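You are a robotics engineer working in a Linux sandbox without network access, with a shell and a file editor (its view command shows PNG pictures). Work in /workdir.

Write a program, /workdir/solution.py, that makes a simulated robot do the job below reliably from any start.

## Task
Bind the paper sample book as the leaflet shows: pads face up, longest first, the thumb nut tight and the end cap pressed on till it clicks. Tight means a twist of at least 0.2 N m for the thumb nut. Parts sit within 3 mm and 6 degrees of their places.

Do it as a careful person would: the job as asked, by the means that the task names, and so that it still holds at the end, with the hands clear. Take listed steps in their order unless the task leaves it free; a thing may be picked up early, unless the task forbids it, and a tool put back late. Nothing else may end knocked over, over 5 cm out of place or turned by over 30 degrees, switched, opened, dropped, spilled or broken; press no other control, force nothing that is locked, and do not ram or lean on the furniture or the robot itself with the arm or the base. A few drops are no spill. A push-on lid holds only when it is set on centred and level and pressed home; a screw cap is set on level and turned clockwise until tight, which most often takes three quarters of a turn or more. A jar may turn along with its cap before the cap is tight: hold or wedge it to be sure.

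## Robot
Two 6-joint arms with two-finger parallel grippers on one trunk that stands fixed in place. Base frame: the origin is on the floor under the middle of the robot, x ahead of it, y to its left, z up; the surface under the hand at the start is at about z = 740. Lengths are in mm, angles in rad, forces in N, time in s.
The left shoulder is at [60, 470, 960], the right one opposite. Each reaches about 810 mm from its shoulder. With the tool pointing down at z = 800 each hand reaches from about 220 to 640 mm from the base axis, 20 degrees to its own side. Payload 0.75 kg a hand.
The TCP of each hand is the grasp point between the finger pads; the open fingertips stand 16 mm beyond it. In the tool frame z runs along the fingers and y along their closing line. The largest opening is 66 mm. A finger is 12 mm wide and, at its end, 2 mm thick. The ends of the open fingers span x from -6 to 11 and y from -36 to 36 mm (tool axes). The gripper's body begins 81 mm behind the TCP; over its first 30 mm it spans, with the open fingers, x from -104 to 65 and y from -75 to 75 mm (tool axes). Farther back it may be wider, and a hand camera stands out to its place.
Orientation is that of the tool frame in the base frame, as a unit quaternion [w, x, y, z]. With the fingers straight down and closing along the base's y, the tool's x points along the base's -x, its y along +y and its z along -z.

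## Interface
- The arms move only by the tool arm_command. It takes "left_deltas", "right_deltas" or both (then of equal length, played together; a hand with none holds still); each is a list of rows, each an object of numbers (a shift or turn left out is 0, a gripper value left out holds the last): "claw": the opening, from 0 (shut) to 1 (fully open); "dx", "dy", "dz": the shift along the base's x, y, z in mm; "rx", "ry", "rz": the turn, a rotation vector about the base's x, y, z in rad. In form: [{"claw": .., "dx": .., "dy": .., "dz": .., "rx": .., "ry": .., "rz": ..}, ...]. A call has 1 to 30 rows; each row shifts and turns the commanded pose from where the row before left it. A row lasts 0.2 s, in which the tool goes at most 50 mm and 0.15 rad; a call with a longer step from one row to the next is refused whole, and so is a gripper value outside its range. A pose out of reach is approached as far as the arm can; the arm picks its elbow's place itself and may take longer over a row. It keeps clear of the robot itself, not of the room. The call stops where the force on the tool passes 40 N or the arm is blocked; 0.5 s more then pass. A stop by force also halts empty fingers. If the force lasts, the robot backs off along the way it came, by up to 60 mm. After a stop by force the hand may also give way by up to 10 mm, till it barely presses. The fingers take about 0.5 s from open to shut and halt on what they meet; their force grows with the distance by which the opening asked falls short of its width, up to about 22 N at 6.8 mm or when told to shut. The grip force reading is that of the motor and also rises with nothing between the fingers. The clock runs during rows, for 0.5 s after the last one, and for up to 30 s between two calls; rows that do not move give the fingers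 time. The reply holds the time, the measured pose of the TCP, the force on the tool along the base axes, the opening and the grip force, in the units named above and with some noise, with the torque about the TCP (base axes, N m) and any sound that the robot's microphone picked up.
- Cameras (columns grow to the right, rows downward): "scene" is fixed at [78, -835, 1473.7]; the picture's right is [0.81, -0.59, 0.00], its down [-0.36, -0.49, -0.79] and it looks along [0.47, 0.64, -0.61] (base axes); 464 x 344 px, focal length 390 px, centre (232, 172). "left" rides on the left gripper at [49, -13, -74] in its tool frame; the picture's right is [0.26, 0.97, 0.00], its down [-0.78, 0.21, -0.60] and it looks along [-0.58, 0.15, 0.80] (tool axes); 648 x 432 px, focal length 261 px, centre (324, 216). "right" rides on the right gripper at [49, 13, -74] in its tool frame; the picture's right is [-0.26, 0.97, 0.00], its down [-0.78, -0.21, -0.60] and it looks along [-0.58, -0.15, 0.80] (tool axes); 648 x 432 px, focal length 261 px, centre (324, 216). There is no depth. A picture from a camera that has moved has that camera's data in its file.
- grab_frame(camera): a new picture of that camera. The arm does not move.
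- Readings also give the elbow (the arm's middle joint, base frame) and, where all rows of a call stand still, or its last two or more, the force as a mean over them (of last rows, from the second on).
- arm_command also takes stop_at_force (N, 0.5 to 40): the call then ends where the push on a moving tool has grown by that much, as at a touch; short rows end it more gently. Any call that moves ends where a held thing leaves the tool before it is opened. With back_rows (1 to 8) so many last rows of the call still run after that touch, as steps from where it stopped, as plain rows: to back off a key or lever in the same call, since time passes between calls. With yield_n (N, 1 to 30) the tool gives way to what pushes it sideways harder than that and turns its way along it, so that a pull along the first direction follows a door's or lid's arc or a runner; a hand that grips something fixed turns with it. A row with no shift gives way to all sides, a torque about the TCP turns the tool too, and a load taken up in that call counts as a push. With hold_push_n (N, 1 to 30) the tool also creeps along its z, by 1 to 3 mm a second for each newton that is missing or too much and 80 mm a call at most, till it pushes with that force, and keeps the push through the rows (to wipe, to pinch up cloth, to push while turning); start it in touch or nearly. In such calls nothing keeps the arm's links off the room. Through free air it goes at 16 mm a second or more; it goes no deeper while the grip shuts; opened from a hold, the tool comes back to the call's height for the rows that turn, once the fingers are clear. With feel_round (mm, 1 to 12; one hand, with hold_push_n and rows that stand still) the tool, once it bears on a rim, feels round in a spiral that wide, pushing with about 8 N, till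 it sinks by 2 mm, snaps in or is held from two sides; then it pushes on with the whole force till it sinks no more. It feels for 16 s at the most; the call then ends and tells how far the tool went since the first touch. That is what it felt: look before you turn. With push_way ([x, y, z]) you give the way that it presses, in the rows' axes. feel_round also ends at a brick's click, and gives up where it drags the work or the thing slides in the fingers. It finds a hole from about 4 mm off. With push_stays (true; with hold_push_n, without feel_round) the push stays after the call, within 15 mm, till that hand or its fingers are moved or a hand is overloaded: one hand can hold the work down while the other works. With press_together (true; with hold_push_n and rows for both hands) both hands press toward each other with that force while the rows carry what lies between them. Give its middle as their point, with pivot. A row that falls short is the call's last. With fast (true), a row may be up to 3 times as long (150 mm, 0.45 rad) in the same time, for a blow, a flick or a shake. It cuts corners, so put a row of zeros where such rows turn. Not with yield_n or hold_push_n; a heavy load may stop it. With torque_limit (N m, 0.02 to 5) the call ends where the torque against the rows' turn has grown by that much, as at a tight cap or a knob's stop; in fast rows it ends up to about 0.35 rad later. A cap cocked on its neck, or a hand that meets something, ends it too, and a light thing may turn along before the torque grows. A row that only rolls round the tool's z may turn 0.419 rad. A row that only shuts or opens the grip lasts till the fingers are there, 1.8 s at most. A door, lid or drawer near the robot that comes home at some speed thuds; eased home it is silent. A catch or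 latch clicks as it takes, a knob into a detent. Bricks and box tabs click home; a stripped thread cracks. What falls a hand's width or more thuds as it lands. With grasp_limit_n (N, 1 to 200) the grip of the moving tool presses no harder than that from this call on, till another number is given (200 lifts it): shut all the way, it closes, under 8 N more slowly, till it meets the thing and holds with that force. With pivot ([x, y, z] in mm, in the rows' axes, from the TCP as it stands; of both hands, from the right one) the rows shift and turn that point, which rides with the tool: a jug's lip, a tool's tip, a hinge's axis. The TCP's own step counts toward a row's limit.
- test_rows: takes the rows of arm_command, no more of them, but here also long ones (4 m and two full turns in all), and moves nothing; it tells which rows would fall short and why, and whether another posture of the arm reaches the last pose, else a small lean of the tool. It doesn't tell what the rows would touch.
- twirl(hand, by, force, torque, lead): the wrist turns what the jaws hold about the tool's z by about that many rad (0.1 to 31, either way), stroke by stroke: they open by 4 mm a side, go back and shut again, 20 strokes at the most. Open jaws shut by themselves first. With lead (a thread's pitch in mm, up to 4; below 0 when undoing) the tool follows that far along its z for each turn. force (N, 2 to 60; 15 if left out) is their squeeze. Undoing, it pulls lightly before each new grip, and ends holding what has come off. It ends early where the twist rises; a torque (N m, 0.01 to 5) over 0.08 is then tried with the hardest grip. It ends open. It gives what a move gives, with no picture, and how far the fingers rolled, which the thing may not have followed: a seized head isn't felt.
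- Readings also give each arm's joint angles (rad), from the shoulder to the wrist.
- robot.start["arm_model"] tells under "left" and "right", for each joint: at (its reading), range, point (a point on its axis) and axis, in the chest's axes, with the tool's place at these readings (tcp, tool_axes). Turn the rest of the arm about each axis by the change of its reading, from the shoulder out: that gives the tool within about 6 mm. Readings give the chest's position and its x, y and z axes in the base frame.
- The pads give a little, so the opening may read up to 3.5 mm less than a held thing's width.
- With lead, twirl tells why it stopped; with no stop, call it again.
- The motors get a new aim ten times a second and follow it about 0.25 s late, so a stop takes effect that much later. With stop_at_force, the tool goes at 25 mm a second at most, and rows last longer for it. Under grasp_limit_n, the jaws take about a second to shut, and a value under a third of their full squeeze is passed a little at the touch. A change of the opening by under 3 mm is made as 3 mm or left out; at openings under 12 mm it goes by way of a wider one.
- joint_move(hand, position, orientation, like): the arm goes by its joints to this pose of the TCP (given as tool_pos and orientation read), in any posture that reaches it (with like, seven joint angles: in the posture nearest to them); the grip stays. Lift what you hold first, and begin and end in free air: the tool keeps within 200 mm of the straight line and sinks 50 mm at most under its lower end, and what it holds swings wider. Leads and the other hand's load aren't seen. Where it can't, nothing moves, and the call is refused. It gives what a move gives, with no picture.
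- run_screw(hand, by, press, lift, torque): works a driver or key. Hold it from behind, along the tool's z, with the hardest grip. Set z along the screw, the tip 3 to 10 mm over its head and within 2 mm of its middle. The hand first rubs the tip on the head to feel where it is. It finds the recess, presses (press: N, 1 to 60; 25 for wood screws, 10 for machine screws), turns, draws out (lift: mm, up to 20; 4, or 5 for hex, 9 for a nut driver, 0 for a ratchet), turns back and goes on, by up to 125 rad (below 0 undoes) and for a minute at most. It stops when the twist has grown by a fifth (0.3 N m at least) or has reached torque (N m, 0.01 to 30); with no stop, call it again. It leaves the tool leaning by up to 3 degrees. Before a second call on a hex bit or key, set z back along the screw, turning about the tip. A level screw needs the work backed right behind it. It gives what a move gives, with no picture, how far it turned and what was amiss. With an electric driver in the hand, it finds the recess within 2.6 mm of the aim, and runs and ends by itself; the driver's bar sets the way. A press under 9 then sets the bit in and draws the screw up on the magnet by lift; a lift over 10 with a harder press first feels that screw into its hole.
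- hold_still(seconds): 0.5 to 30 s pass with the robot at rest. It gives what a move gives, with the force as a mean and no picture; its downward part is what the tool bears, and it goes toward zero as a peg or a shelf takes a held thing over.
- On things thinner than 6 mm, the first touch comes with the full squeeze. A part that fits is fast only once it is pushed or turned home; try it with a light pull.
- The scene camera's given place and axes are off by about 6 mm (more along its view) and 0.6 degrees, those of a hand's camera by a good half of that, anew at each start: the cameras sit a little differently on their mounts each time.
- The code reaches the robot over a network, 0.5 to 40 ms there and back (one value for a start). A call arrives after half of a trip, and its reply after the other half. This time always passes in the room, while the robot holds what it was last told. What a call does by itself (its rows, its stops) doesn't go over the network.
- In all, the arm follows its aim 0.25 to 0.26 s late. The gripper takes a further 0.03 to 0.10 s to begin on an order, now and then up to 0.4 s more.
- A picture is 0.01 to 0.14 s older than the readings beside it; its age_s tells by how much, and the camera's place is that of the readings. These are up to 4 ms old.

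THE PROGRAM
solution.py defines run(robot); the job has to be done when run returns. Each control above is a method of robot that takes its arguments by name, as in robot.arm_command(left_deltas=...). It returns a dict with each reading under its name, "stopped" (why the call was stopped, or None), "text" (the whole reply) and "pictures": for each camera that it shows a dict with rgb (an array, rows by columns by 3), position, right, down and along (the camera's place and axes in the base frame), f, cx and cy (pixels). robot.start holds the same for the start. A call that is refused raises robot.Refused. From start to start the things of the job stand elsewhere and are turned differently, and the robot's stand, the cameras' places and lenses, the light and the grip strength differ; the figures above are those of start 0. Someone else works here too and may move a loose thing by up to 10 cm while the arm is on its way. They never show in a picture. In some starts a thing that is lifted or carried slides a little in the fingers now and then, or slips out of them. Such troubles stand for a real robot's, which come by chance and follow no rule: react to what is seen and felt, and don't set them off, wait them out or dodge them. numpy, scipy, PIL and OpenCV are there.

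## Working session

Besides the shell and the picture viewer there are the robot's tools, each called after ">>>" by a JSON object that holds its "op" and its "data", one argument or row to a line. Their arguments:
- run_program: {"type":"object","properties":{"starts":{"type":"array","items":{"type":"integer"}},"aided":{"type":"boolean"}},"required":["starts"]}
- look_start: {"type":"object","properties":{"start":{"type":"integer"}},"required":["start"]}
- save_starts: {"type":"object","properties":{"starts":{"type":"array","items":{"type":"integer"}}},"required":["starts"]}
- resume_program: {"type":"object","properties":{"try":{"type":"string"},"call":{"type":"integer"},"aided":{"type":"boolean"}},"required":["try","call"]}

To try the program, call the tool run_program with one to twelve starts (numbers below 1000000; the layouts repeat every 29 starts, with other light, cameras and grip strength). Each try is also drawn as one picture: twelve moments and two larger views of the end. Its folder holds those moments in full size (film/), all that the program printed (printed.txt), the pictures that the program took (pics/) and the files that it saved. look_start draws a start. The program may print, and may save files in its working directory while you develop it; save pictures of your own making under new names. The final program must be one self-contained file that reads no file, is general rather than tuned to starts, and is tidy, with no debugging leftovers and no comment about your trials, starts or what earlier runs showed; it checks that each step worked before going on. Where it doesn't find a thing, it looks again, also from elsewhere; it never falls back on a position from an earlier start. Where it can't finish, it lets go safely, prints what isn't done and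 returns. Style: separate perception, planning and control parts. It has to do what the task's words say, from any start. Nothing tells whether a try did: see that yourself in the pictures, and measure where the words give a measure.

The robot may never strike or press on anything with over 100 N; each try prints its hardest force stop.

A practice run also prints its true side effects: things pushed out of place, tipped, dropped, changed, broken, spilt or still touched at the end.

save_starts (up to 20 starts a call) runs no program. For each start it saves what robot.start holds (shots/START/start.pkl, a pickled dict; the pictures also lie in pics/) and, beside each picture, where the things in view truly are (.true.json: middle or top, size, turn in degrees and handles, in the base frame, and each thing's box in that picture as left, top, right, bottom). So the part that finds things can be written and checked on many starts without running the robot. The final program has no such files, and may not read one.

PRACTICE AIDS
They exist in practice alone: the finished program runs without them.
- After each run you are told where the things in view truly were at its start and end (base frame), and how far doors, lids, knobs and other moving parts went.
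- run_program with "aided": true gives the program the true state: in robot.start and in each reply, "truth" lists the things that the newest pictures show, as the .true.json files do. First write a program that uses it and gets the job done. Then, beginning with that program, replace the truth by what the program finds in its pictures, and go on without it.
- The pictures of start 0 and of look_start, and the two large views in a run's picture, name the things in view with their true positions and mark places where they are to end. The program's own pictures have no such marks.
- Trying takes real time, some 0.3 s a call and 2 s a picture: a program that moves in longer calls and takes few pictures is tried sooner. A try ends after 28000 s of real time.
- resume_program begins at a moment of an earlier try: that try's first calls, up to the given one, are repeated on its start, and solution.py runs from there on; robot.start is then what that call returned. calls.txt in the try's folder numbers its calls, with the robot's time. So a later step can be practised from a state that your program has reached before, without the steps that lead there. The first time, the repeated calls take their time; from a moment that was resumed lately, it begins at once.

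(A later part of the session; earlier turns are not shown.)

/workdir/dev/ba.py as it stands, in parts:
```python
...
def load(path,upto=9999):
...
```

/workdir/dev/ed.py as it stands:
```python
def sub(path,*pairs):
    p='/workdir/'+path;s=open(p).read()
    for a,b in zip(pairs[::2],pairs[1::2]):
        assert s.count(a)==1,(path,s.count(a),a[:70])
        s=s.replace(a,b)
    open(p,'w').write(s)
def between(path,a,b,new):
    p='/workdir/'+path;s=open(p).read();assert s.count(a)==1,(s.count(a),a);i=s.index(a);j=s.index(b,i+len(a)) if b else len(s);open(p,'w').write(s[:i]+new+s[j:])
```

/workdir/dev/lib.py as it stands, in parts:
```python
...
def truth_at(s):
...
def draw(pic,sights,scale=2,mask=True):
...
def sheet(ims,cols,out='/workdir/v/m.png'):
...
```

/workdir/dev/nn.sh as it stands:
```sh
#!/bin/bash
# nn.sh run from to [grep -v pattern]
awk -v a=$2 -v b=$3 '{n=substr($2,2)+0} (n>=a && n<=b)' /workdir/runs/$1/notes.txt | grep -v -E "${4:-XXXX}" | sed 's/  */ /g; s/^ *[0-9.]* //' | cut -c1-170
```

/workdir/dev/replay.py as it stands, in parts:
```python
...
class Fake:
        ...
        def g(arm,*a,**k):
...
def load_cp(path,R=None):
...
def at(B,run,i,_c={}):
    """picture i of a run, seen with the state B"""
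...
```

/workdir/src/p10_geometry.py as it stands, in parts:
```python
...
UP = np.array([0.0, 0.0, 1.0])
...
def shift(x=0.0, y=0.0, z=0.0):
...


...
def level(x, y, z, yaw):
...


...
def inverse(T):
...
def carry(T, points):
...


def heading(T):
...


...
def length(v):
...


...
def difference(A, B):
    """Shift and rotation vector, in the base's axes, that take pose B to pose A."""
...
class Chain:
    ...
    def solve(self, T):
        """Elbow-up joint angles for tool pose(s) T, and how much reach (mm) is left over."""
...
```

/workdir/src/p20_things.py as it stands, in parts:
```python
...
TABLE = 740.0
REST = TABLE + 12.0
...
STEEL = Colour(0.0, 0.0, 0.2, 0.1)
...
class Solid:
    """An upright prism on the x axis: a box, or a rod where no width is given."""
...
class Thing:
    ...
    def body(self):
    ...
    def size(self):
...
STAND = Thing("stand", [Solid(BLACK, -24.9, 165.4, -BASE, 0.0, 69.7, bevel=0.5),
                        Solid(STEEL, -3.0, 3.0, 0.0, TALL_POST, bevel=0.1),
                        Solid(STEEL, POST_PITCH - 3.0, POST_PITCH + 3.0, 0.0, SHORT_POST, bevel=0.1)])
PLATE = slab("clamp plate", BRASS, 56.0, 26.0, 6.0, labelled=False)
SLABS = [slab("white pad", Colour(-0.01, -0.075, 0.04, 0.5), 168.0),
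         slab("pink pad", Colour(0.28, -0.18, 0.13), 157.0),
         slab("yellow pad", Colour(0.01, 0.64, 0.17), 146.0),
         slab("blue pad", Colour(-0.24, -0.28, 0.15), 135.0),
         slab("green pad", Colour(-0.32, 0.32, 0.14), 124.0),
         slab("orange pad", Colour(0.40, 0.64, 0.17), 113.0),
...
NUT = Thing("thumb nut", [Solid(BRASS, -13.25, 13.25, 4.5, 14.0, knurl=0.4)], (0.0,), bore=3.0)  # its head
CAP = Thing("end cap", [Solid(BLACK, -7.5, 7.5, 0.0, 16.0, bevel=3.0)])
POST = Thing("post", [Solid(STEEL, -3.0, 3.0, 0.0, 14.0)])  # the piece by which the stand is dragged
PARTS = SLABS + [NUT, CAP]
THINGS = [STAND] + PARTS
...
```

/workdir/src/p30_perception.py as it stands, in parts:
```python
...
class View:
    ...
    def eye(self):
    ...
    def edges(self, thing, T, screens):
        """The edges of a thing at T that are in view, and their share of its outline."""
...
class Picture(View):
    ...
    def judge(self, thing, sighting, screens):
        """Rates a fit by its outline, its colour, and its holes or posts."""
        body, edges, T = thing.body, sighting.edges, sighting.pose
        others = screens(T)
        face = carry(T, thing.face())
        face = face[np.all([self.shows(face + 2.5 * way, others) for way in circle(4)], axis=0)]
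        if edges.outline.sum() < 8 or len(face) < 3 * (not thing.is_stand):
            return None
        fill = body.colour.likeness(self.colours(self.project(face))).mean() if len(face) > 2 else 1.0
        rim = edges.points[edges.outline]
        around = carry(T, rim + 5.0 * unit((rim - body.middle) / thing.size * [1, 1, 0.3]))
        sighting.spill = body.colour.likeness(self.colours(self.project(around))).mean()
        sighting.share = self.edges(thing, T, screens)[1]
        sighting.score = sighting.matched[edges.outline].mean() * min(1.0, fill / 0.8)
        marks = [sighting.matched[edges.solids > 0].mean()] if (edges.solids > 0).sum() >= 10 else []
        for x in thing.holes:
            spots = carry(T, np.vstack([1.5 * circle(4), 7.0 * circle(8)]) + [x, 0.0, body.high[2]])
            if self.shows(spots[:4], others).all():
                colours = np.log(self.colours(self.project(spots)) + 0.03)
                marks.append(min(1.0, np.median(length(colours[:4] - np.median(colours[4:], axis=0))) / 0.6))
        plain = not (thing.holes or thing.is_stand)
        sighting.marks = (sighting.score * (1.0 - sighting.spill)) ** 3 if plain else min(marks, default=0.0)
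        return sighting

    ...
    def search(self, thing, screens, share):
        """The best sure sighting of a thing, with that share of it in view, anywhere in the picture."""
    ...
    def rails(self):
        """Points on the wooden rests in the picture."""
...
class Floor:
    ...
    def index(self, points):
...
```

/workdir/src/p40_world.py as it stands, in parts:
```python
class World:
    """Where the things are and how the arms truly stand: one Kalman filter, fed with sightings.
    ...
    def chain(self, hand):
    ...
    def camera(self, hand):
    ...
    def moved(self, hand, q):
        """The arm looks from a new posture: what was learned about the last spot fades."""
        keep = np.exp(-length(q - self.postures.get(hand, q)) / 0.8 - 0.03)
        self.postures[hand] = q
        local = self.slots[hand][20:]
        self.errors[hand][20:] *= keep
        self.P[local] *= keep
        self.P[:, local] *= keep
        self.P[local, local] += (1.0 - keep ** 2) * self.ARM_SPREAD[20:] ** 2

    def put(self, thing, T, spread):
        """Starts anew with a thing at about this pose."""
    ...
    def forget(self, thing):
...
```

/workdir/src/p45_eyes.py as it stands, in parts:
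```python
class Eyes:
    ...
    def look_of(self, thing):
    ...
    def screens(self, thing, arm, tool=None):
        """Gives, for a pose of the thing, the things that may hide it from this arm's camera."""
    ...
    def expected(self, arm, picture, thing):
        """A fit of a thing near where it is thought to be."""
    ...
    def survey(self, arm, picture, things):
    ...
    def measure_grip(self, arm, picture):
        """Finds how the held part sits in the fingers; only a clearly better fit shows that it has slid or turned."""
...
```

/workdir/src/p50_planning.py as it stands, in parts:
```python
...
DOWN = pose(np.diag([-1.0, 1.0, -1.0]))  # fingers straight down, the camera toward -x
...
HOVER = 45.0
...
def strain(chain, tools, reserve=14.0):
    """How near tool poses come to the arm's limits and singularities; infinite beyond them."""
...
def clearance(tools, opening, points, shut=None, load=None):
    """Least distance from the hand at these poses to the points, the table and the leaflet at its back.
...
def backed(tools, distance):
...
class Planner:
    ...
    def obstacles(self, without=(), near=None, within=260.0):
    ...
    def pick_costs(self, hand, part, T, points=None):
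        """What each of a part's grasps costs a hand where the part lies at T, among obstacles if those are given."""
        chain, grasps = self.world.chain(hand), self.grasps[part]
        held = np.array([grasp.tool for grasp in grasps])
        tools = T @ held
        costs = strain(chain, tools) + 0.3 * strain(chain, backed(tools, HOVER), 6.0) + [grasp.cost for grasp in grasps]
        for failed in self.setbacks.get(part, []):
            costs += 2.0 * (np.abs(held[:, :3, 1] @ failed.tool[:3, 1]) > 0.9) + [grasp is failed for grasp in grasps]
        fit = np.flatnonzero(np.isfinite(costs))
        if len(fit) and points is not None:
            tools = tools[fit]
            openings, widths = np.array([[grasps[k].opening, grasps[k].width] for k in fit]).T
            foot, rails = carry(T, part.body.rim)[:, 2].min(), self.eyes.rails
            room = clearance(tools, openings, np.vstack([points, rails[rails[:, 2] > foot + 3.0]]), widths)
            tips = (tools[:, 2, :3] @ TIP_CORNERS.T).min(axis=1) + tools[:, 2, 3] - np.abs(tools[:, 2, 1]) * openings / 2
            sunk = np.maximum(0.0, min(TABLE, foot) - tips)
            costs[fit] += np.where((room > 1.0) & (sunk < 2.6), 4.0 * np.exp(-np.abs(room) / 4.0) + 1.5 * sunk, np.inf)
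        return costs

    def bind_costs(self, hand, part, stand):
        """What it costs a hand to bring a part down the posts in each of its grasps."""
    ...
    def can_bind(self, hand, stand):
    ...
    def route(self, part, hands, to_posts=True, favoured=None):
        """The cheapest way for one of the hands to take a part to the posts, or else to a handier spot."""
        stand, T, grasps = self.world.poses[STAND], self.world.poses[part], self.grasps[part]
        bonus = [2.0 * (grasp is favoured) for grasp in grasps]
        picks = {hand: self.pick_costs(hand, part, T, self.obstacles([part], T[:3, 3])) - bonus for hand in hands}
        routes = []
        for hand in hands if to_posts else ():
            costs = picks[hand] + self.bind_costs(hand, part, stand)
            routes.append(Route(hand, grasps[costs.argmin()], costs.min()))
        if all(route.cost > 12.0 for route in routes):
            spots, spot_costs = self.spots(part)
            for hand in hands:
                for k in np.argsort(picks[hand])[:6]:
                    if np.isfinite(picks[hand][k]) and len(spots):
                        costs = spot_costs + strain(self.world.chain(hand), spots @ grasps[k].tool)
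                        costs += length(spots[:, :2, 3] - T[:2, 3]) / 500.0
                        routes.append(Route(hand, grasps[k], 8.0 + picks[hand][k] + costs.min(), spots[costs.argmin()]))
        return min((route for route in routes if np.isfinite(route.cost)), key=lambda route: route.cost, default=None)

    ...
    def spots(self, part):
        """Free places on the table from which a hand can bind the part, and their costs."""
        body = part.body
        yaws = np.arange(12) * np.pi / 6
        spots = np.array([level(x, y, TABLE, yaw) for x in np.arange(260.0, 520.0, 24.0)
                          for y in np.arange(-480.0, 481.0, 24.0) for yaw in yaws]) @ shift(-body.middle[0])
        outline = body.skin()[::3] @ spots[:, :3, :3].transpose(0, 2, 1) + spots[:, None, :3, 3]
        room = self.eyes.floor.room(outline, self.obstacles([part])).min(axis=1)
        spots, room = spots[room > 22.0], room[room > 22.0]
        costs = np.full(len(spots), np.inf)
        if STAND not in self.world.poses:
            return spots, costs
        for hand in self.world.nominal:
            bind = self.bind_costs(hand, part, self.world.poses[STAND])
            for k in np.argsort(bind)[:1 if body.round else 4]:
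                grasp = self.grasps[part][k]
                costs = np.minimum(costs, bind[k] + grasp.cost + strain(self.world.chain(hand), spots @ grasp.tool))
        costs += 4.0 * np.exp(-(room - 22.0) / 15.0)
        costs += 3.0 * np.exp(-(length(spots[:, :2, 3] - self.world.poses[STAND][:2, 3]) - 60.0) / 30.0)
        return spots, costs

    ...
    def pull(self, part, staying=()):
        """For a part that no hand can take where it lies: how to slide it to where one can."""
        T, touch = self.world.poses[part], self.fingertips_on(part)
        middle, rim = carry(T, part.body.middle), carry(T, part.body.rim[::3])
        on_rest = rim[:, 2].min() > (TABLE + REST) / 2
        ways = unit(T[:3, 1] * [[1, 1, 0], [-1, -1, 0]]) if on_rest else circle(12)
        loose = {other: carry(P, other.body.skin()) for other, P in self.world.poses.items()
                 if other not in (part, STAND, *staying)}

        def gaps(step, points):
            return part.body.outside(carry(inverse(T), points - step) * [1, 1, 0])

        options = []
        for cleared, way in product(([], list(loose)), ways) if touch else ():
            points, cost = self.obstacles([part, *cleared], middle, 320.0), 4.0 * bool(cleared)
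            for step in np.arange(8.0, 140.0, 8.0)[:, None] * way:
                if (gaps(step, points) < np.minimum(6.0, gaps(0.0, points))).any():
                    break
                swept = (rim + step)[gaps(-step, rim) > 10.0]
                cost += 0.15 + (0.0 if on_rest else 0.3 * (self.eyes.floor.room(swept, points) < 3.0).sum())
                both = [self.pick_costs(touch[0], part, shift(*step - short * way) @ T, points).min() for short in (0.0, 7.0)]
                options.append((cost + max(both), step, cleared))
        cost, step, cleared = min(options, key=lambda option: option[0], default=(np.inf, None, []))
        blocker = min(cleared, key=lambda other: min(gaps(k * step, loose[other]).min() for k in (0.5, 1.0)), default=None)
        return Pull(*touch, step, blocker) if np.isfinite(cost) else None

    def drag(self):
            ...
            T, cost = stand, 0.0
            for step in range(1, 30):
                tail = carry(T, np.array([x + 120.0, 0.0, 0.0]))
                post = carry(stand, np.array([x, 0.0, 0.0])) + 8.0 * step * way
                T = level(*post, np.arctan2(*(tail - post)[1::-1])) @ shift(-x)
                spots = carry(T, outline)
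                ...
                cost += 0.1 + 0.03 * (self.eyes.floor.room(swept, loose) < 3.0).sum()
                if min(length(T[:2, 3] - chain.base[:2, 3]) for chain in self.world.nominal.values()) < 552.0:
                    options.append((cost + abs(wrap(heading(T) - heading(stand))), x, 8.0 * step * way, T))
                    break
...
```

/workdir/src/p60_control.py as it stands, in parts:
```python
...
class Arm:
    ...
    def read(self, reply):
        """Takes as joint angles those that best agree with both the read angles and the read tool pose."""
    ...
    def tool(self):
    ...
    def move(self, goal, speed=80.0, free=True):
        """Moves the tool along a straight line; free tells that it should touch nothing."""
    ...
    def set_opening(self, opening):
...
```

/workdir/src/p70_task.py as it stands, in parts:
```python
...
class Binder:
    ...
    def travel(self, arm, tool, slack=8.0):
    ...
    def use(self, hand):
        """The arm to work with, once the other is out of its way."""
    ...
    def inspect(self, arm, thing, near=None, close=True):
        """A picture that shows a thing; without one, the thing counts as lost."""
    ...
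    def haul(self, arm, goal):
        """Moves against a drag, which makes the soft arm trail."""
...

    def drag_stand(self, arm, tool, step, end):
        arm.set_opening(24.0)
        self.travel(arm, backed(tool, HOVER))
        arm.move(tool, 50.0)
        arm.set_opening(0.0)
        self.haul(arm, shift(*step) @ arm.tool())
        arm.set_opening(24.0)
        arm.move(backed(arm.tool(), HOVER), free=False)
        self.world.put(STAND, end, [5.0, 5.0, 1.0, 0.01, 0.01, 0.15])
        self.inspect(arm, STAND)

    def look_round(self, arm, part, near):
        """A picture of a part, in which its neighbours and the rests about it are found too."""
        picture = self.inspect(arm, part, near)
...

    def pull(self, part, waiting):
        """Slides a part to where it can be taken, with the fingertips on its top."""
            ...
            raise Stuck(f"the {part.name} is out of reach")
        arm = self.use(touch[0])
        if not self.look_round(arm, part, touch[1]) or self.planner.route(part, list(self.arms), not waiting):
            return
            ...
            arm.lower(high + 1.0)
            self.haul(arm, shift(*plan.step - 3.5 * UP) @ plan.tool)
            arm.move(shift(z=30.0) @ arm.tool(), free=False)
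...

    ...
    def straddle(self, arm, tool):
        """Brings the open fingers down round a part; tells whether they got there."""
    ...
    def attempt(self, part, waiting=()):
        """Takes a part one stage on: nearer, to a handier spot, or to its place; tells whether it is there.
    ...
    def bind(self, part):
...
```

```bash
cd /workdir/dev && cat > h3.py <<'E'
from replay import *
import re
run=sys.argv[1];L=pickle.load(open(f'/workdir/runs/{run}/log.pkl','rb'));R=Fake(run);B=Binder(R);ims=[]
TR=truth_at(int(run.split('start')[1])%29);TR={**{t:np.eye(4) for t in THINGS},**TR}
ob=World.observe;cor=World.correct;cur=[]
def ob2(s,hand,th,g):
    fails=[]
    def c2(s,H,su,Rr,gate=np.inf):
        if gate==45: fails.append(f'm{su@np.linalg.solve(H@s.P@H.T+Rr,su):.0f}')
        return cor(s,H,su,Rr,gate)
    World.correct=c2;ob(s,hand,th,g);World.correct=cor
    print(hand[0],th.name[:3],(s.poses[th][:2,3]-TR[th][:2,3]).round(),*fails,end='|')
    if th is STAND: cur.append(copy.deepcopy(g));print(f'sh{g.share:.2f} sc{g.score:.2f} mk{g.marks:.2f}',end='|')
World.observe=ob2
for i in range(1,int(sys.argv[2])):
    if L[i][0]=='grab_frame':
        arm,p=at(B,run,i,{run:L});print('\n#',i,end=' ');cam=p.camera.copy();cur.clear();B.eyes.survey(arm,p,THINGS)
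        if cur: p.camera=cam;ims.append(draw(p,cur,1))
sheet(ims[:4],2)
E
python3 h3.py 025_start6 36; echo; python3 h3.py 025_start3 36
```

```text
# 4 l whi [ 7. -9.]|l blu [  5. -11.]|l gre [-0. -7.]|l pur [ 3. -4.]|l red [ 4. -4.]|l cov [ 2. -3.]|l end [-7. -2.]|
# 7 l whi [-2. -5.] m0|l blu [-2. -8.] m1|l gre [-5. -6.] m3|l pur [-1. -5.] m0|l red [ 1. -9.] m3|l cov [-1. -8.] m0|l thu [-13.  -7.]|l end [-12.  -5.] m0|
# 10 l sta [-12. -10.]|sh0.82 sc0.98 mk0.90|l whi [-6. -9.] m1|l pin [-18.  16.]|l blu [ -5. -11.] m1|l gre [-8. -8.] m1|l pur [-3. -8.] m1|l red [ -3. -11.] m2|l cov [ -4. -10.] m1|
# 13 l whi [ -8. -12.] m1|l blu [ -7. -13.] m2|l pur [-3. -8.] m3|l red [ -3. -13.] m2|l cov [ -4. -12.] m2|
# 16 l blu [ -7. -17.] m1|l red [ -3. -15.] m3|
# 20 r pin [-19.   3.] m10|
# 23 r pin [-12.   4.] m3|r blu [-8.  7.] m68|r ora [-8.  1.]|r cre [-5. -9.]|
# 26 r whi [-13.  12.] m56|r pin [-6.  5.] m3|r yel [-7.  2.]|r blu [-9.  5.] m4|r gre [-6.  9.] m96|r ora [-4.  4.] m2|r cre [-4. -5.] m4|r thu [-6.  6.] m205|
# 29 r pin [-5.  5.] m1|r yel [-5.  3.] m2|r gre [-7.  8.] m1|r ora [-4.  5.] m1|r cre [-1. -1.] m5|r thu [-3.  7.] m1|r end [-5.  8.] m183|
# 32 r pin [-2.  7.] m1|r yel [-2.  4.] m1|r ora [-1.  6.] m1|r thu [-3.  7.] m0|
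# 35 r cre [4. 2.] m8|r cla [-18.  -4.]|

# 4 l blu [-2. -7.]|l red [-2.  0.]|l thu [ 1. -9.]|
# 7 l whi [-1.  0.]|l blu [-2.  1.] m0|l gre [ 2. -7.]|l pur [ 2. -6.]|l red [  4. -10.] m2|l cov [ 4. -9.]|
# 10 l sta [-1. -9.]|sh0.86 sc0.96 mk0.90|l whi [ 0. -5.] m2|l blu [-0. -7.] m2|l pur [ 3. -6.] m1|l red [  3. -10.] m3|l cov [ 4. -8.] m1|l end [ -0. -10.]|
# 13 l blu [ 0. -7.] m2|l red [ 3. -9.] m0|l cov [ 3. -6.] m1|l end [-2. -6.] m1|
# 16 l red [ 1. -6.] m1|
# 20 r pin [ -3. -18.]|
# 23 r sta [12.  4.] m8|sh0.85 sc0.79 mk0.61|r pin [-4.  2.] m1|r yel [-8. -2.]|r ora [-6. -2.]|r cre [ -2. -11.]|r end [-13.   0.] m263|
# 26 r sta [13.  3.] m2|sh0.85 sc0.72 mk0.67|r pin [-5.  1.] m2|r yel [-7. -2.] m1|r blu [-16.   4.] m208|r ora [-5. -1.] m1|r cre [-1. -9.] m2|r end [-11.   2.] m1|
# 29 r whi [-14.   1.] m130|r pin [-4.  2.] m1|r yel [-6. -1.] m3|r blu [-15.   4.] m2|r ora [-3.  0.] m0|r cla [-3. -6.]|
# 32 r sta [14.  5.] m2|sh0.73 sc0.66 mk0.68|r pin [-3.  3.] m7|r yel [-6.  1.] m3|r gre [-14.   3.] m169|r ora [-3.  1.] m1|r thu [-11.  -1.] m120|
# 35 r cre [6. 6.] m17|r cla [ 7. -0.] m4|
```

View /workdir/v/m.png

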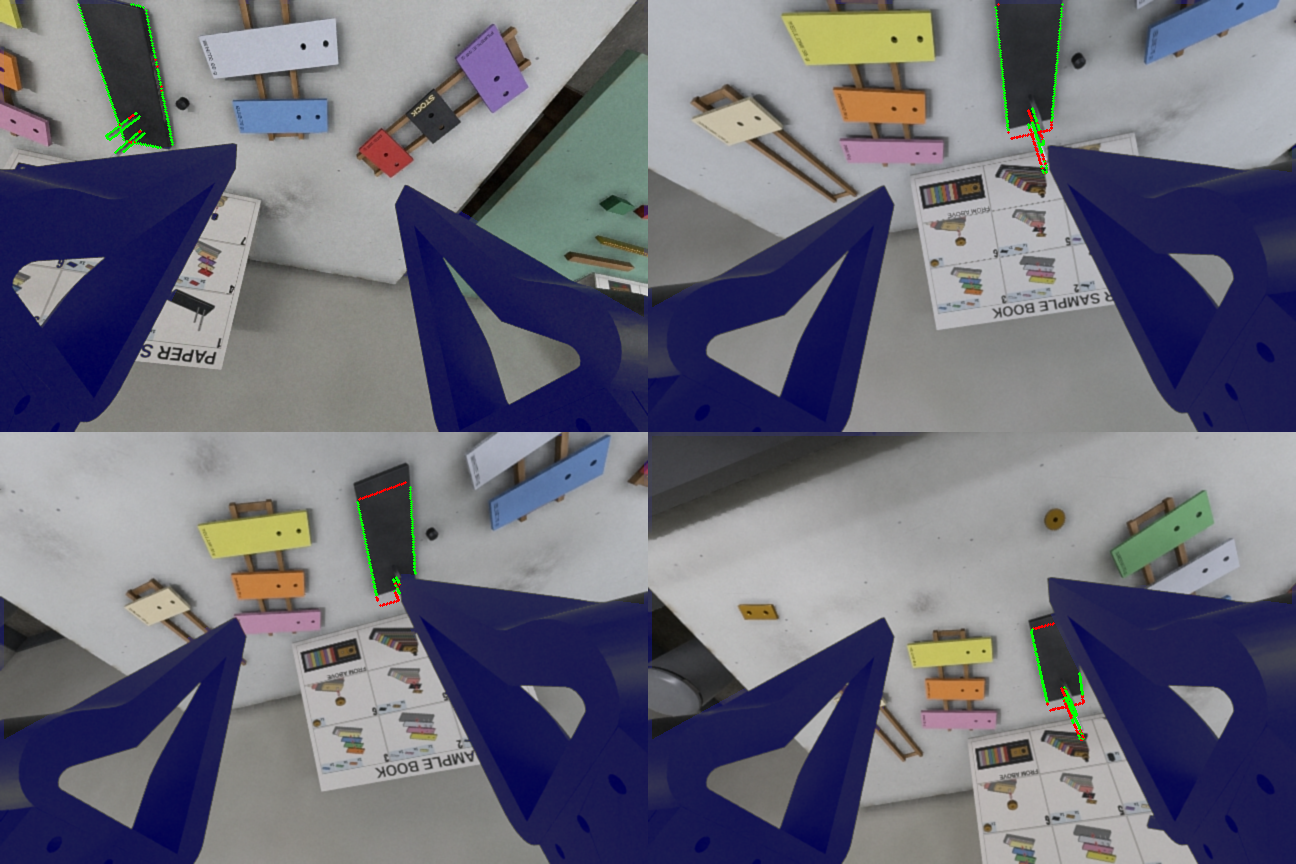

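```bash
cd /workdir/dev && python3 - <<'E'
from ed import *
sub('src/p30_perception.py','''        sighting.score = sighting.matched[edges.outline].mean() * min(1.0, fill / 0.8)
''','''        matched, ends = sighting.matched[edges.outline], np.abs(edges.tangents[edges.outline, 1]) > 0.5
        weakest = min(matched[side].mean() for side in (ends, ~ends, ends | body.round | True) if side.sum() >= 6)
        sighting.score = (matched.mean() + weakest) / 2 * min(1.0, fill / 0.8)
''')
sub('src/p30_perception.py','''        weakest = min(matched[side].mean() for side in (ends, ~ends, ends | body.round | True) if side.sum() >= 6)
''','''        sides = [matched[side].mean() for side in (ends, ~ends) if side.sum() >= 6 and not body.round]
''','(matched.mean() + weakest) / 2','(matched.mean() + min(sides, default=matched.mean())) / 2')
E
python3 h2.py; python3 h3.py 025_start6 30
```

```text
021_start1 14 xy [1.  2.9] off 1j -0.1 z thu5 m [1. 4.] fails 0 missing []
021_start17 14 xy [2.3 4.5] off (7+1j) -0.1 z thu5 m [3. 6.] fails 0 missing []
021_start2 14 xy [0.9 2.7] off (-3-5j) 0.4 z thu5 m [1. 3.] fails 0 missing []
021_start4 14 xy [2.6 4.6] off (3+1j) 0.1 z thu5 m [2. 4.] fails 0 missing []
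025_start0 14 xy [2.4 5.2] off (3+3j) -0.2 z thu4 m [2. 4.] fails 0 missing []
025_start12 14 xy [2.9 5.2] off (2+5j) -0.2 z cla5 thu4 m [2. 3.] fails 1 missing []
025_start18 14 xy [1.5 3.9] off (2-3j) 0.4 z cla3 thu5 m [1. 5.] fails 1 missing []
025_start27 14 xy [1.4 3. ] off (6-1j) -0.0 z cla12 thu5 m [1. 6.] fails 0 missing []
025_start3 14 xy [1.6 4.4] off (10+5j) -0.4 z thu5 m [2. 6.] fails 0 missing []
025_start6 14 xy [1.6 4.5] off (4-3j) 0.0 z cla6 thu5 m [2. 4.] fails 0 missing []

# 4 l whi [ 7. -9.]|l blu [  5. -11.]|l gre [-0. -7.]|l pur [ 3. -4.]|l red [ 4. -4.]|l cov [ 2. -3.]|l end [-7. -2.]|
# 7 l whi [-2. -5.] m0|l blu [-2. -8.] m1|l gre [-5. -6.] m3|l pur [-1. -5.] m0|l red [ 1. -9.] m3|l cov [-1. -8.] m0|l thu [-13.  -7.]|l end [-12.  -5.] m0|
# 10 l sta [-12. -10.]|sh0.82 sc0.98 mk0.90|l whi [-6. -9.] m1|l blu [ -5. -11.] m1|l gre [-8. -8.] m1|l pur [-3. -8.] m1|l red [ -3. -11.] m2|l cov [ -4. -10.] m1|
# 13 l whi [ -8. -12.] m1|l blu [ -7. -13.] m2|l pur [-4. -8.] m3|l red [ -3. -13.] m2|l cov [ -4. -12.] m2|
# 16 l blu [ -8. -16.] m1|l red [ -4. -15.] m3|
# 20 
# 23 r sta [-1. -6.] m5|sh0.57 sc0.81 mk0.88|r pin [  1. -11.]|r blu [ 2. -7.] m4|r ora [  1. -12.]|r cre [  2. -20.]|
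# 26 r sta [-1. -9.] m4|sh0.77 sc0.94 mk0.83|r whi [ 1. -8.] m3|r pin [  1. -12.] m1|r yel [ -2. -13.]|r blu [ 2. -8.] m2|r gre [ 1. -6.] m4|r ora [  1. -11.] m3|r cre [ -2. -18.] m6|r thu [ -1. -10.] m1|
# 29 r pin [  2. -11.] m2|r yel [  0. -11.] m4|r gre [ 2. -5.] m2|r ora [ 3. -9.] m1|r cre [  4. -12.] m6|r red [ 4. -3.] m2|r thu [ 3. -6.] m0|r end [ 2. -6.] m1|
```

```bash
cd /workdir/dev && python3 - <<'E'
from replay import *
B=load_cp('025_start3/cp_white.pkl');W=B.world;P=B.planner
W.poses[STAND]=level(418.9,-50.6,754,np.radians(-176.3))
for h in W.nominal: print(h,P.can_bind(h,W.poses[STAND]),[np.isfinite(P.bind_costs(h,p,W.poses[STAND])).sum() for p in (SLABS[0],PLATE,NUT)])
s,c=P.spots(SLABS[0]);print(len(s),np.isfinite(c).sum())
f=B.eyes.floor;im=np.dstack([f.bare*200]*3);im[f.index(P.obstacles())]=(0,0,255)
for T in s: im[f.index(carry(T,SLABS[0].body.middle))]=(0,255,0)
cv2.imwrite('/workdir/v/m.png',cv2.resize(im[::-1,::-1],None,fx=2.5,fy=2.5,interpolation=cv2.INTER_NEAREST))
ch=W.nominal['right']
for d in range(520,600,10): print(d,[round(float(ch.solve(shift(60+d,-470,z)@DOWN)[1])) for z in (760,830,870,885,900)])
E
```

```text
left False [np.int64(0), np.int64(0), np.int64(0)]
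right True [np.int64(13), np.int64(13), np.int64(24)]
813 530
520 [86, 81, 74, 71, 67]
530 [76, 71, 65, 61, 58]
540 [66, 61, 55, 52, 48]
550 [56, 52, 45, 42, 38]
560 [46, 42, 35, 32, 29]
570 [36, 32, 25, 22, 19]
580 [26, 22, 16, 13, 9]
590 [16, 12, 6, 3, 0]
```

View /workdir/v/m.png

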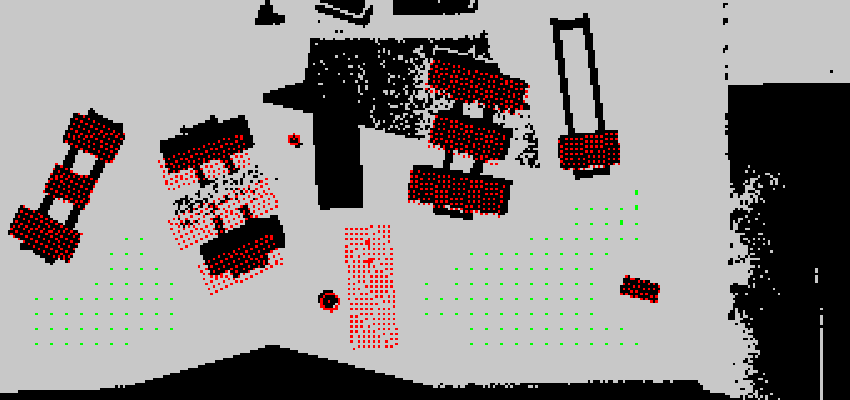

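```bash
cd /workdir/dev && python3 - <<'E'
from ed import *
P='src/p50_planning.py';T='src/p70_task.py'
sub('src/p40_world.py','''            local = self.slots[hand][20:]
            self.P[local, local] += (thing in self.poses) * (2.0 * self.ARM_SPREAD[20:]) ** 2
''','''            own = self.slots[hand]  # or else the arm is not quite as thought
            self.P[own, own] += (thing in self.poses) * (np.repeat([0.1, 0.0, 2.0], [14, 6, 6]) * self.ARM_SPREAD) ** 2
''')
sub('src/p20_things.py','[Solid(STEEL, -3.0, 3.0, 0.0, 14.0)])','[Solid(STEEL, -3.0, 3.0, 0.0, 26.0)])')
sub(P,'''            foot, rails = carry(T, part.body.rim)[:, 2].min(), self.eyes.rails
            room = clearance(tools, openings, np.vstack([points, rails[rails[:, 2] > foot + 3.0]]), widths)
''','''            foot = carry(T, part.body.rim)[:, 2].min()
            room = clearance(tools, openings, points if foot > REST - 6.0 else np.vstack([points, self.eyes.rails]), widths)
''',
'on_rest = rim[:, 2].min() > (TABLE + REST) / 2','on_rest = rim[:, 2].min() > REST - 6.0',
'''                for k in np.argsort(picks[hand])[:6]:
                    if np.isfinite(picks[hand][k]) and len(spots):
''','''                for k in np.argsort(picks[hand])[:24]:
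                    if 8.0 + picks[hand][k] < min([route.cost for route in routes] + [np.inf]) and len(spots):
''',
'''        spots, room = spots[room > 22.0], room[room > 22.0]
''','''        spots, room = spots[room > 18.0], room[room > 18.0]
''',
'''            for k in np.argsort(bind)[:1 if body.round else 4]:
                grasp = self.grasps[part][k]
                costs = np.minimum(costs, bind[k] + grasp.cost + strain(self.world.chain(hand), spots @ grasp.tool))
''','''            bind = np.minimum(bind, bind.min() + 9.0)  # in another grasp the hand has to move it once more
            for k in np.argsort(bind)[:1 if body.round else None]:
                if np.isfinite(bind[k]):
                    grasp = self.grasps[part][k]
                    costs = np.minimum(costs, bind[k] + grasp.cost + strain(self.world.chain(hand), spots @ grasp.tool, 20.0))
''','< 552.0:','< 548.0:')
sub(P,'np.argsort(picks[hand])[:24]','np.argsort(picks[hand])[:40]')
between(T,'    def drag_stand(','    def look_round(','''    def drag_stand(self, arm, tool, step, end):
        arm.set_opening(24.0)
        self.travel(arm, backed(tool, HOVER))
        self.straddle(arm, tool)
        arm.set_opening(0.0)
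        if arm.opening > POST.size[0] / 2:
            self.haul(arm, shift(*step) @ arm.tool())
            self.world.put(STAND, end, [5.0, 5.0, 1.0, 0.01, 0.01, 0.5])
        arm.set_opening(24.0)
        arm.move(backed(arm.tool(), HOVER), free=False)
        self.inspect(arm, STAND)

''')
between(T,'''        arm = self.use(touch[0])
''','''            self.haul(arm, shift(*plan.step''','''        arm, before = self.use(touch[0]), self.world.poses[part]
        if not self.look_round(arm, part, touch[1]) or length(difference(self.world.poses[part], before)[:2]) > 20.0:
            return
        plan = self.planner.pull(part, waiting)
        if plan and plan.blocker:
            self.attempt(plan.blocker, (*waiting, part))
        elif plan and plan.hand == arm.hand:
            arm.set_opening(20.0)
            self.travel(arm, shift(z=25.0) @ plan.tool)
            arm.move(shift(z=8.0) @ plan.tool, 50.0)
            arm.move(shift(z=-3.0) @ plan.tool, 30.0, free=False)
''')
sub(T,'self.haul(arm, shift(*plan.step - 3.5 * UP) @ plan.tool)','self.haul(arm, shift(*plan.step) @ shift(z=-9.0) @ plan.tool)')
E
sed -n '/def haul/,/def bring/p' ../src/p70_task.py
python3 - <<'E'
from replay import *
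B=load_cp('025_start3/cp_white.pkl');W=B.world;P=B.planner
W.poses[STAND]=level(418.9,-50.6,754,np.radians(-176.3))
for p in (SLABS[0],SLABS[3],SLABS[4]):
  for i in range(3):
    t=time.time();r=P.route(p,list(W.nominal));print(p.name,r and (r.hand,r.cost,r.spot is not None and (carry(r.spot,p.body.middle),heading(r.spot))),time.time()-t)
    if not r or r.spot is None: break
    W.poses[p]=r.spot
  del W.poses[p]
E
./nn.sh 025_start0 500 660 'observe . (whi|pin|yel|blu|gre|ora|pur|cre|red|cla|thu|end)|< move|turn'
```

```text
    def haul(self, arm, goal):
        """Moves against a drag, which makes the soft arm trail."""
        trail = arm.move(goal, 40.0, free=False)[:2]
        if 3.0 < length(trail) < 25.0:
            arm.move(shift(*-trail) @ goal, 40.0, free=False)

    def bring_stand(self):
white pad ('left', np.float64(15.003383277946426), (array([ 284. , -240. ,  743.5]), np.float64(-1.5707963267948968))) 0.33261585235595703
white pad ('right', np.float64(2.3583885230919837), False) 0.014383554458618164
blue pad ('left', np.float64(13.775660969364912), (array([ 308. , -216. ,  743.5]), np.float64(-1.5707963267948968))) 0.36642026901245117
blue pad ('right', np.float64(1.68587578593454), False) 0.01573348045349121
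green pad ('left', np.float64(15.111602464127666), (array([ 308. , -192. ,  743.5]), np.float64(-1.5707963267948968))) 0.4073300361633301
green pad ('right', np.float64(1.5726799942975953), False) 0.01576089859008789
#501 < observe r cover sh1.00 sc1.00 sp0.03 mk0.28 (331.2,-27.7,740.0 y-90.0 s0.0)
#501 < inspect pic
#505 < set_opening R 0.00 47.20
#506 T cover [327. -51. 743. -90. 0.] -> [326. -51. 775. -90. 0.]
#507 grip True [ 0.11 -0.06 -0.23 0.02 0.11 -0.13] tip [3.03 0.05 0.89]
#507 < pick True
#507 > aim R
#508 ! joint_move stopped (right hand): the held thing left the tool; the commanded pose is now the measured one
#508 T cover [326. -51. 775. -90. 0.] -> [ 340. 26. 742. -117. 0.]
#508 > recover R
#509 > inspect R cover
#518 < observe r cover sh1.00 sc1.00 sp0.01 mk0.59 (354.1,45.6,740.0 y-117.5 s0.0)
#518 < inspect pic
#518 < recover False
#518 > inspect R cover (352.5,42.5,757.3 y-117.5 s11.5)
#521 < observe r cover sh0.85 sc1.00 sp0.06 mk0.64 (353.5,46.6,740.0 y-117.5 s0.0)
#521 < inspect pic
#525 < set_opening R 0.00 47.50
#526 T cover [ 339. 27. 743. -118. 0.] -> [ 338. 27. 774. -118. 0.]
#527 grip True [-0.53 -0. 0.24 -0.05 0.37 -0.2 ] tip [0.77 0.01 1.95]
#527 < pick True
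#527 > aim R
#528 T cover [ 338. 27. 774. -118. 0.] -> [ 337. 28. 869. -118. 0.]
#529 T cover [ 337. 28. 869. -118. 0.] -> [ 394. -145. 878. 80. 0.]
#531 grip True [-0.02 -0.02 -0.04 0.06 0.11 0.01] tip [0.78 0.03 2. ]
#531 > inspect R stand
#532 T cover [ 394. -145. 878. 80. 0.] -> [ 435. -160. 989. 151. 28.]
#533 T cover [ 435. -160. 989. 151. 28.] -> [ 436. -160. 976. 150. 28.]
#535 T cover [ 436. -160. 976. 150. 28.] -> [ 393. -184. 965. -150. 11.]
#537 > sweep [stand] 0.00
#538 T cover [ 392. -185. 965. -150. 11.] -> [ 266. -497. 994. -180. 10.]
#548 T cover [ 264. -497. 993. -180. 10.] -> [ 264. -498. 992. 180. 10.]
#555 T cover [ 264. -498. 992. 180. 10.] -> [ 496. -110. 1006. 179. 25.]
#558 T cover [ 496. -109. 1007. 179. 25.] -> [ 424. -110. 1005. -180. 18.]
#561 T cover [ 423. -110. 1005. -180. 18.] -> [ 381. -111. 1036. 180. 7.]
#564 T cover [ 380. -111. 1037. 180. 7.] -> [ 311. -110. 1046. 180. 1.]
#567 T cover [ 310. -111. 1046. 180. 1.] -> [ 272. -112. 1063. -180. 10.]
#570 T cover [ 272. -111. 1063. -180. 10.] -> [ 305. -457. 1060. 180. 15.]
#572 < observe r stand sh0.39 sc1.00 sp0.05 mk0.62 (439.5,-173.7,754.0 y79.6 s0.0)
#573 T cover [ 304. -458. 1060. 180. 15.] -> [ 397. -142. 906. 80. 4.]
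#574 T cover [ 397. -142. 906. 80. 4.] -> [ 395. -144. 891. 80. 6.]
#575 grip True [-0.26 -0.02 0.09 0.04 7.24 0.12] tip [0.8 0.05 2.02]
#575 > inspect R stand
#576 T cover [ 395. -144. 891. 80. 6.] -> [ 436. -160. 987. 150. 21.]
#577 T cover [ 436. -160. 987. 150. 21.] -> [ 436. -160. 972. 150. 22.]
#579 T cover [ 436. -160. 971. 150. 22.] -> [ 395. -184. 963. -150. 5.]
#581 > sweep [stand] 0.00
#582 T cover [ 395. -184. 963. -150. 5.] -> [ 265. -497. 991. -180. 3.]
#583 T cover [ 265. -497. 991. -180. 3.] -> [ 264. -497. 990. 180. 3.]
#588 < observe l stand sh0.72 sc0.61 sp0.06 mk0.47 (467.2,-14.3,754.0 y-99.6 s0.1)
#590 T cover [ 263. -497. 990. 180. 3.] -> [ 452. -79. 910. -100. 1.]
#591 T cover [ 452. -79. 910. -100. 1.] -> [ 451. -80. 892. -100. 1.]
#592 grip True [ 0.06 0.01 0.04 0.02 -0.02 0.02] tip [0.74 0.05 1.98]
#592 > inspect R stand
#593 T cover [ 451. -80. 892. -100. 1.] -> [462. -29. 969. -1. 22.]
#596 REFUSED joint_move it found no way there; nothing moved
#597 REFUSED joint_move it found no way there; nothing moved
#598 T cover [461. -28. 970. 0. 22.] -> [453. -55. 957. -68. 14.]
#599 T cover [453. -55. 957. -68. 14.] -> [ 434. -56. 949. -135. 5.]
#600 REFUSED joint_move it found no way there; nothing moved
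#601 T cover [ 434. -56. 949. -135. 5.] -> [433. -37. 953. 159. 13.]
#602 T cover [433. -37. 953. 159. 13.] -> [460. -28. 966. 90. 22.]
#604 > sweep [stand] 0.00
#605 T cover [460. -28. 966. 90. 22.] -> [ 266. -498. 991. 180. 4.]
#622 T cover [ 264. -498. 990. 180. 4.] -> [ 496. -110. 1007. 179. 25.]
#625 T cover [ 497. -110. 1007. 179. 25.] -> [ 425. -110. 1006. 180. 18.]
#626 T cover [ 425. -110. 1006. 180. 18.] -> [ 423. -110. 1006. 180. 18.]
#628 T cover [ 423. -110. 1006. 180. 18.] -> [ 381. -111. 1034. 180. 7.]
#631 T cover [ 380. -110. 1034. 180. 7.] -> [ 312. -110. 1046. 180. 1.]
#632 T cover [ 312. -110. 1046. 180. 1.] -> [ 310. -111. 1046. 180. 1.]
#634 T cover [ 310. -111. 1046. 180. 1.] -> [ 272. -111. 1063. -180. 10.]
#637 T cover [ 272. -111. 1063. -180. 10.] -> [ 305. -457. 1060. 180. 15.]
#640 T cover [ 305. -458. 1060. 180. 15.] -> [ 400. -456. 1069. 180. 14.]
#641 T cover [ 400. -456. 1069. 180. 14.] -> [ 402. -456. 1069. 180. 14.]
#642 < observe r stand sh0.64 sc1.00 sp0.07 mk0.57 (438.7,-175.0,754.0 y79.6 s0.0)
#643 T cover [ 402. -456. 1070. 180. 14.] -> [ 422. -153. 892. 80. 2.]
#644 T cover [ 422. -153. 892. 80. 2.] -> [ 423. -153. 879. 79. 1.]
#645 grip True [-0.52 -0.03 0.28 0.03 0.02 0.02] tip [1.26 0.08 1.7 ]
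#645 > inspect R stand
#646 T cover [ 423. -153. 879. 79. 1.] -> [ 434. -160. 985. 150. 17.]
#647 T cover [ 434. -160. 985. 150. 17.] -> [ 434. -160. 969. 150. 19.]
#648 < observe r stand sh0.42 sc1.00 sp0.08 mk0.71 (438.0,-174.3,754.0 y79.6 s0.0)
#648 < inspect pic
#648 < aim False
#648 > set_aside R
#648 > put_down R (337.8,-349.5,740.0 y-30.0 s0.0)
#649 T cover [ 434. -160. 969. 150. 19.] -> [ 355. -358. 829. -30. 2.]
#650 T cover [ 355. -358. 829. -30. 2.] -> [ 361. -356. 791. -30. 2.]
#651 T cover [ 361. -356. 791. -30. 2.] -> [ 354. -358. 779. -31. 3.]
#652 grip True [-0.11 0.04 -0.4 0.14 3.44 -0.1 ] tip [1.24 0.04 2.18]
#653 T cover [ 354. -358. 779. -31. 3.] -> [ 355. -357. 754. -30. 1.]
#654 T cover [ 355. -357. 754. -30. 1.] -> [ 353. -359. 746. -30. 1.]
#655 T cover [ 353. -359. 746. -30. 1.] -> [ 353. -359. 742. -30. 0.]
#656 > inspect R cover (346.0,-353.8,757.4 y149.9 s11.3)
#659 < observe r cover sh1.00 sc1.00 sp0.03 mk0.39 (339.0,-349.7,739.9 y-30.2 s0.0)
#659 < inspect pic
```

```bash
cd /workdir/dev && cat > h4.py <<'E'
"""stand fits in given pictures of a run, from a checkpoint with the truth-free state replayed loosely"""
from replay import *
run,cp=sys.argv[1:3];B=load_cp(f'{run}/cp_{cp}.pkl');B.world.floors={**dict.fromkeys(PARTS,TABLE),STAND:754.};ims=[]
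L=pickle.load(open(f'/workdir/runs/{run}/log.pkl','rb'))
part=[p for p in PARTS if p.name.startswith(cp)][0]
for i in map(int,sys.argv[3:]):
    while L[i][0]!='grab_frame': i+=1
    arm=B.arms[L[i][1]['camera']];j=max(k for k in range(i) if isinstance(L[k][2],dict) and 'left_tool_pos' in L[k][2]);arm.read(L[j][2])
    arm.held=part if 30<arm.opening<50 else None;B.world.forget(part)
    if arm.held: arm.grip=inverse([g for g in B.planner.grasps[part] if abs(g.tool[0,3]-3)<6 and abs(g.tool[2,0]-.2)<.05][0].tool)
    arm,p=at(B,run,i,{run:L})
    if arm.held: print('grip',B.eyes.measure_grip(arm,p),end=' ')
    g=B.eyes.expected(arm,p,STAND);s=p.search(B.eyes.look_of(STAND),B.eyes.screens(STAND,arm),.3)
    print(i,[x and np.array([x.share,x.score,x.spill,x.marks]) for x in (g,s)]);ims.append(draw(p,[g],1))
sheet(ims,2)
E
python3 h4.py 025_start0 cover 531 534 536 575 645 648
```

```text
grip False 531 [array([0.12, 0.2 , 0.93, 0.77]), None]
grip False 534 [array([0.66, 0.68, 0.41, 0.14]), None]
grip False 537 [array([0.53, 0.47, 0.61, 0.4 ]), None]
grip False 575 [array([0.12, 0.12, 0.95, 0.71]), None]
grip False 645 [array([0.14, 0.24, 0.92, 0.46]), None]
grip False 648 [array([0.66, 0.7 , 0.36, 0.16]), None]
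```

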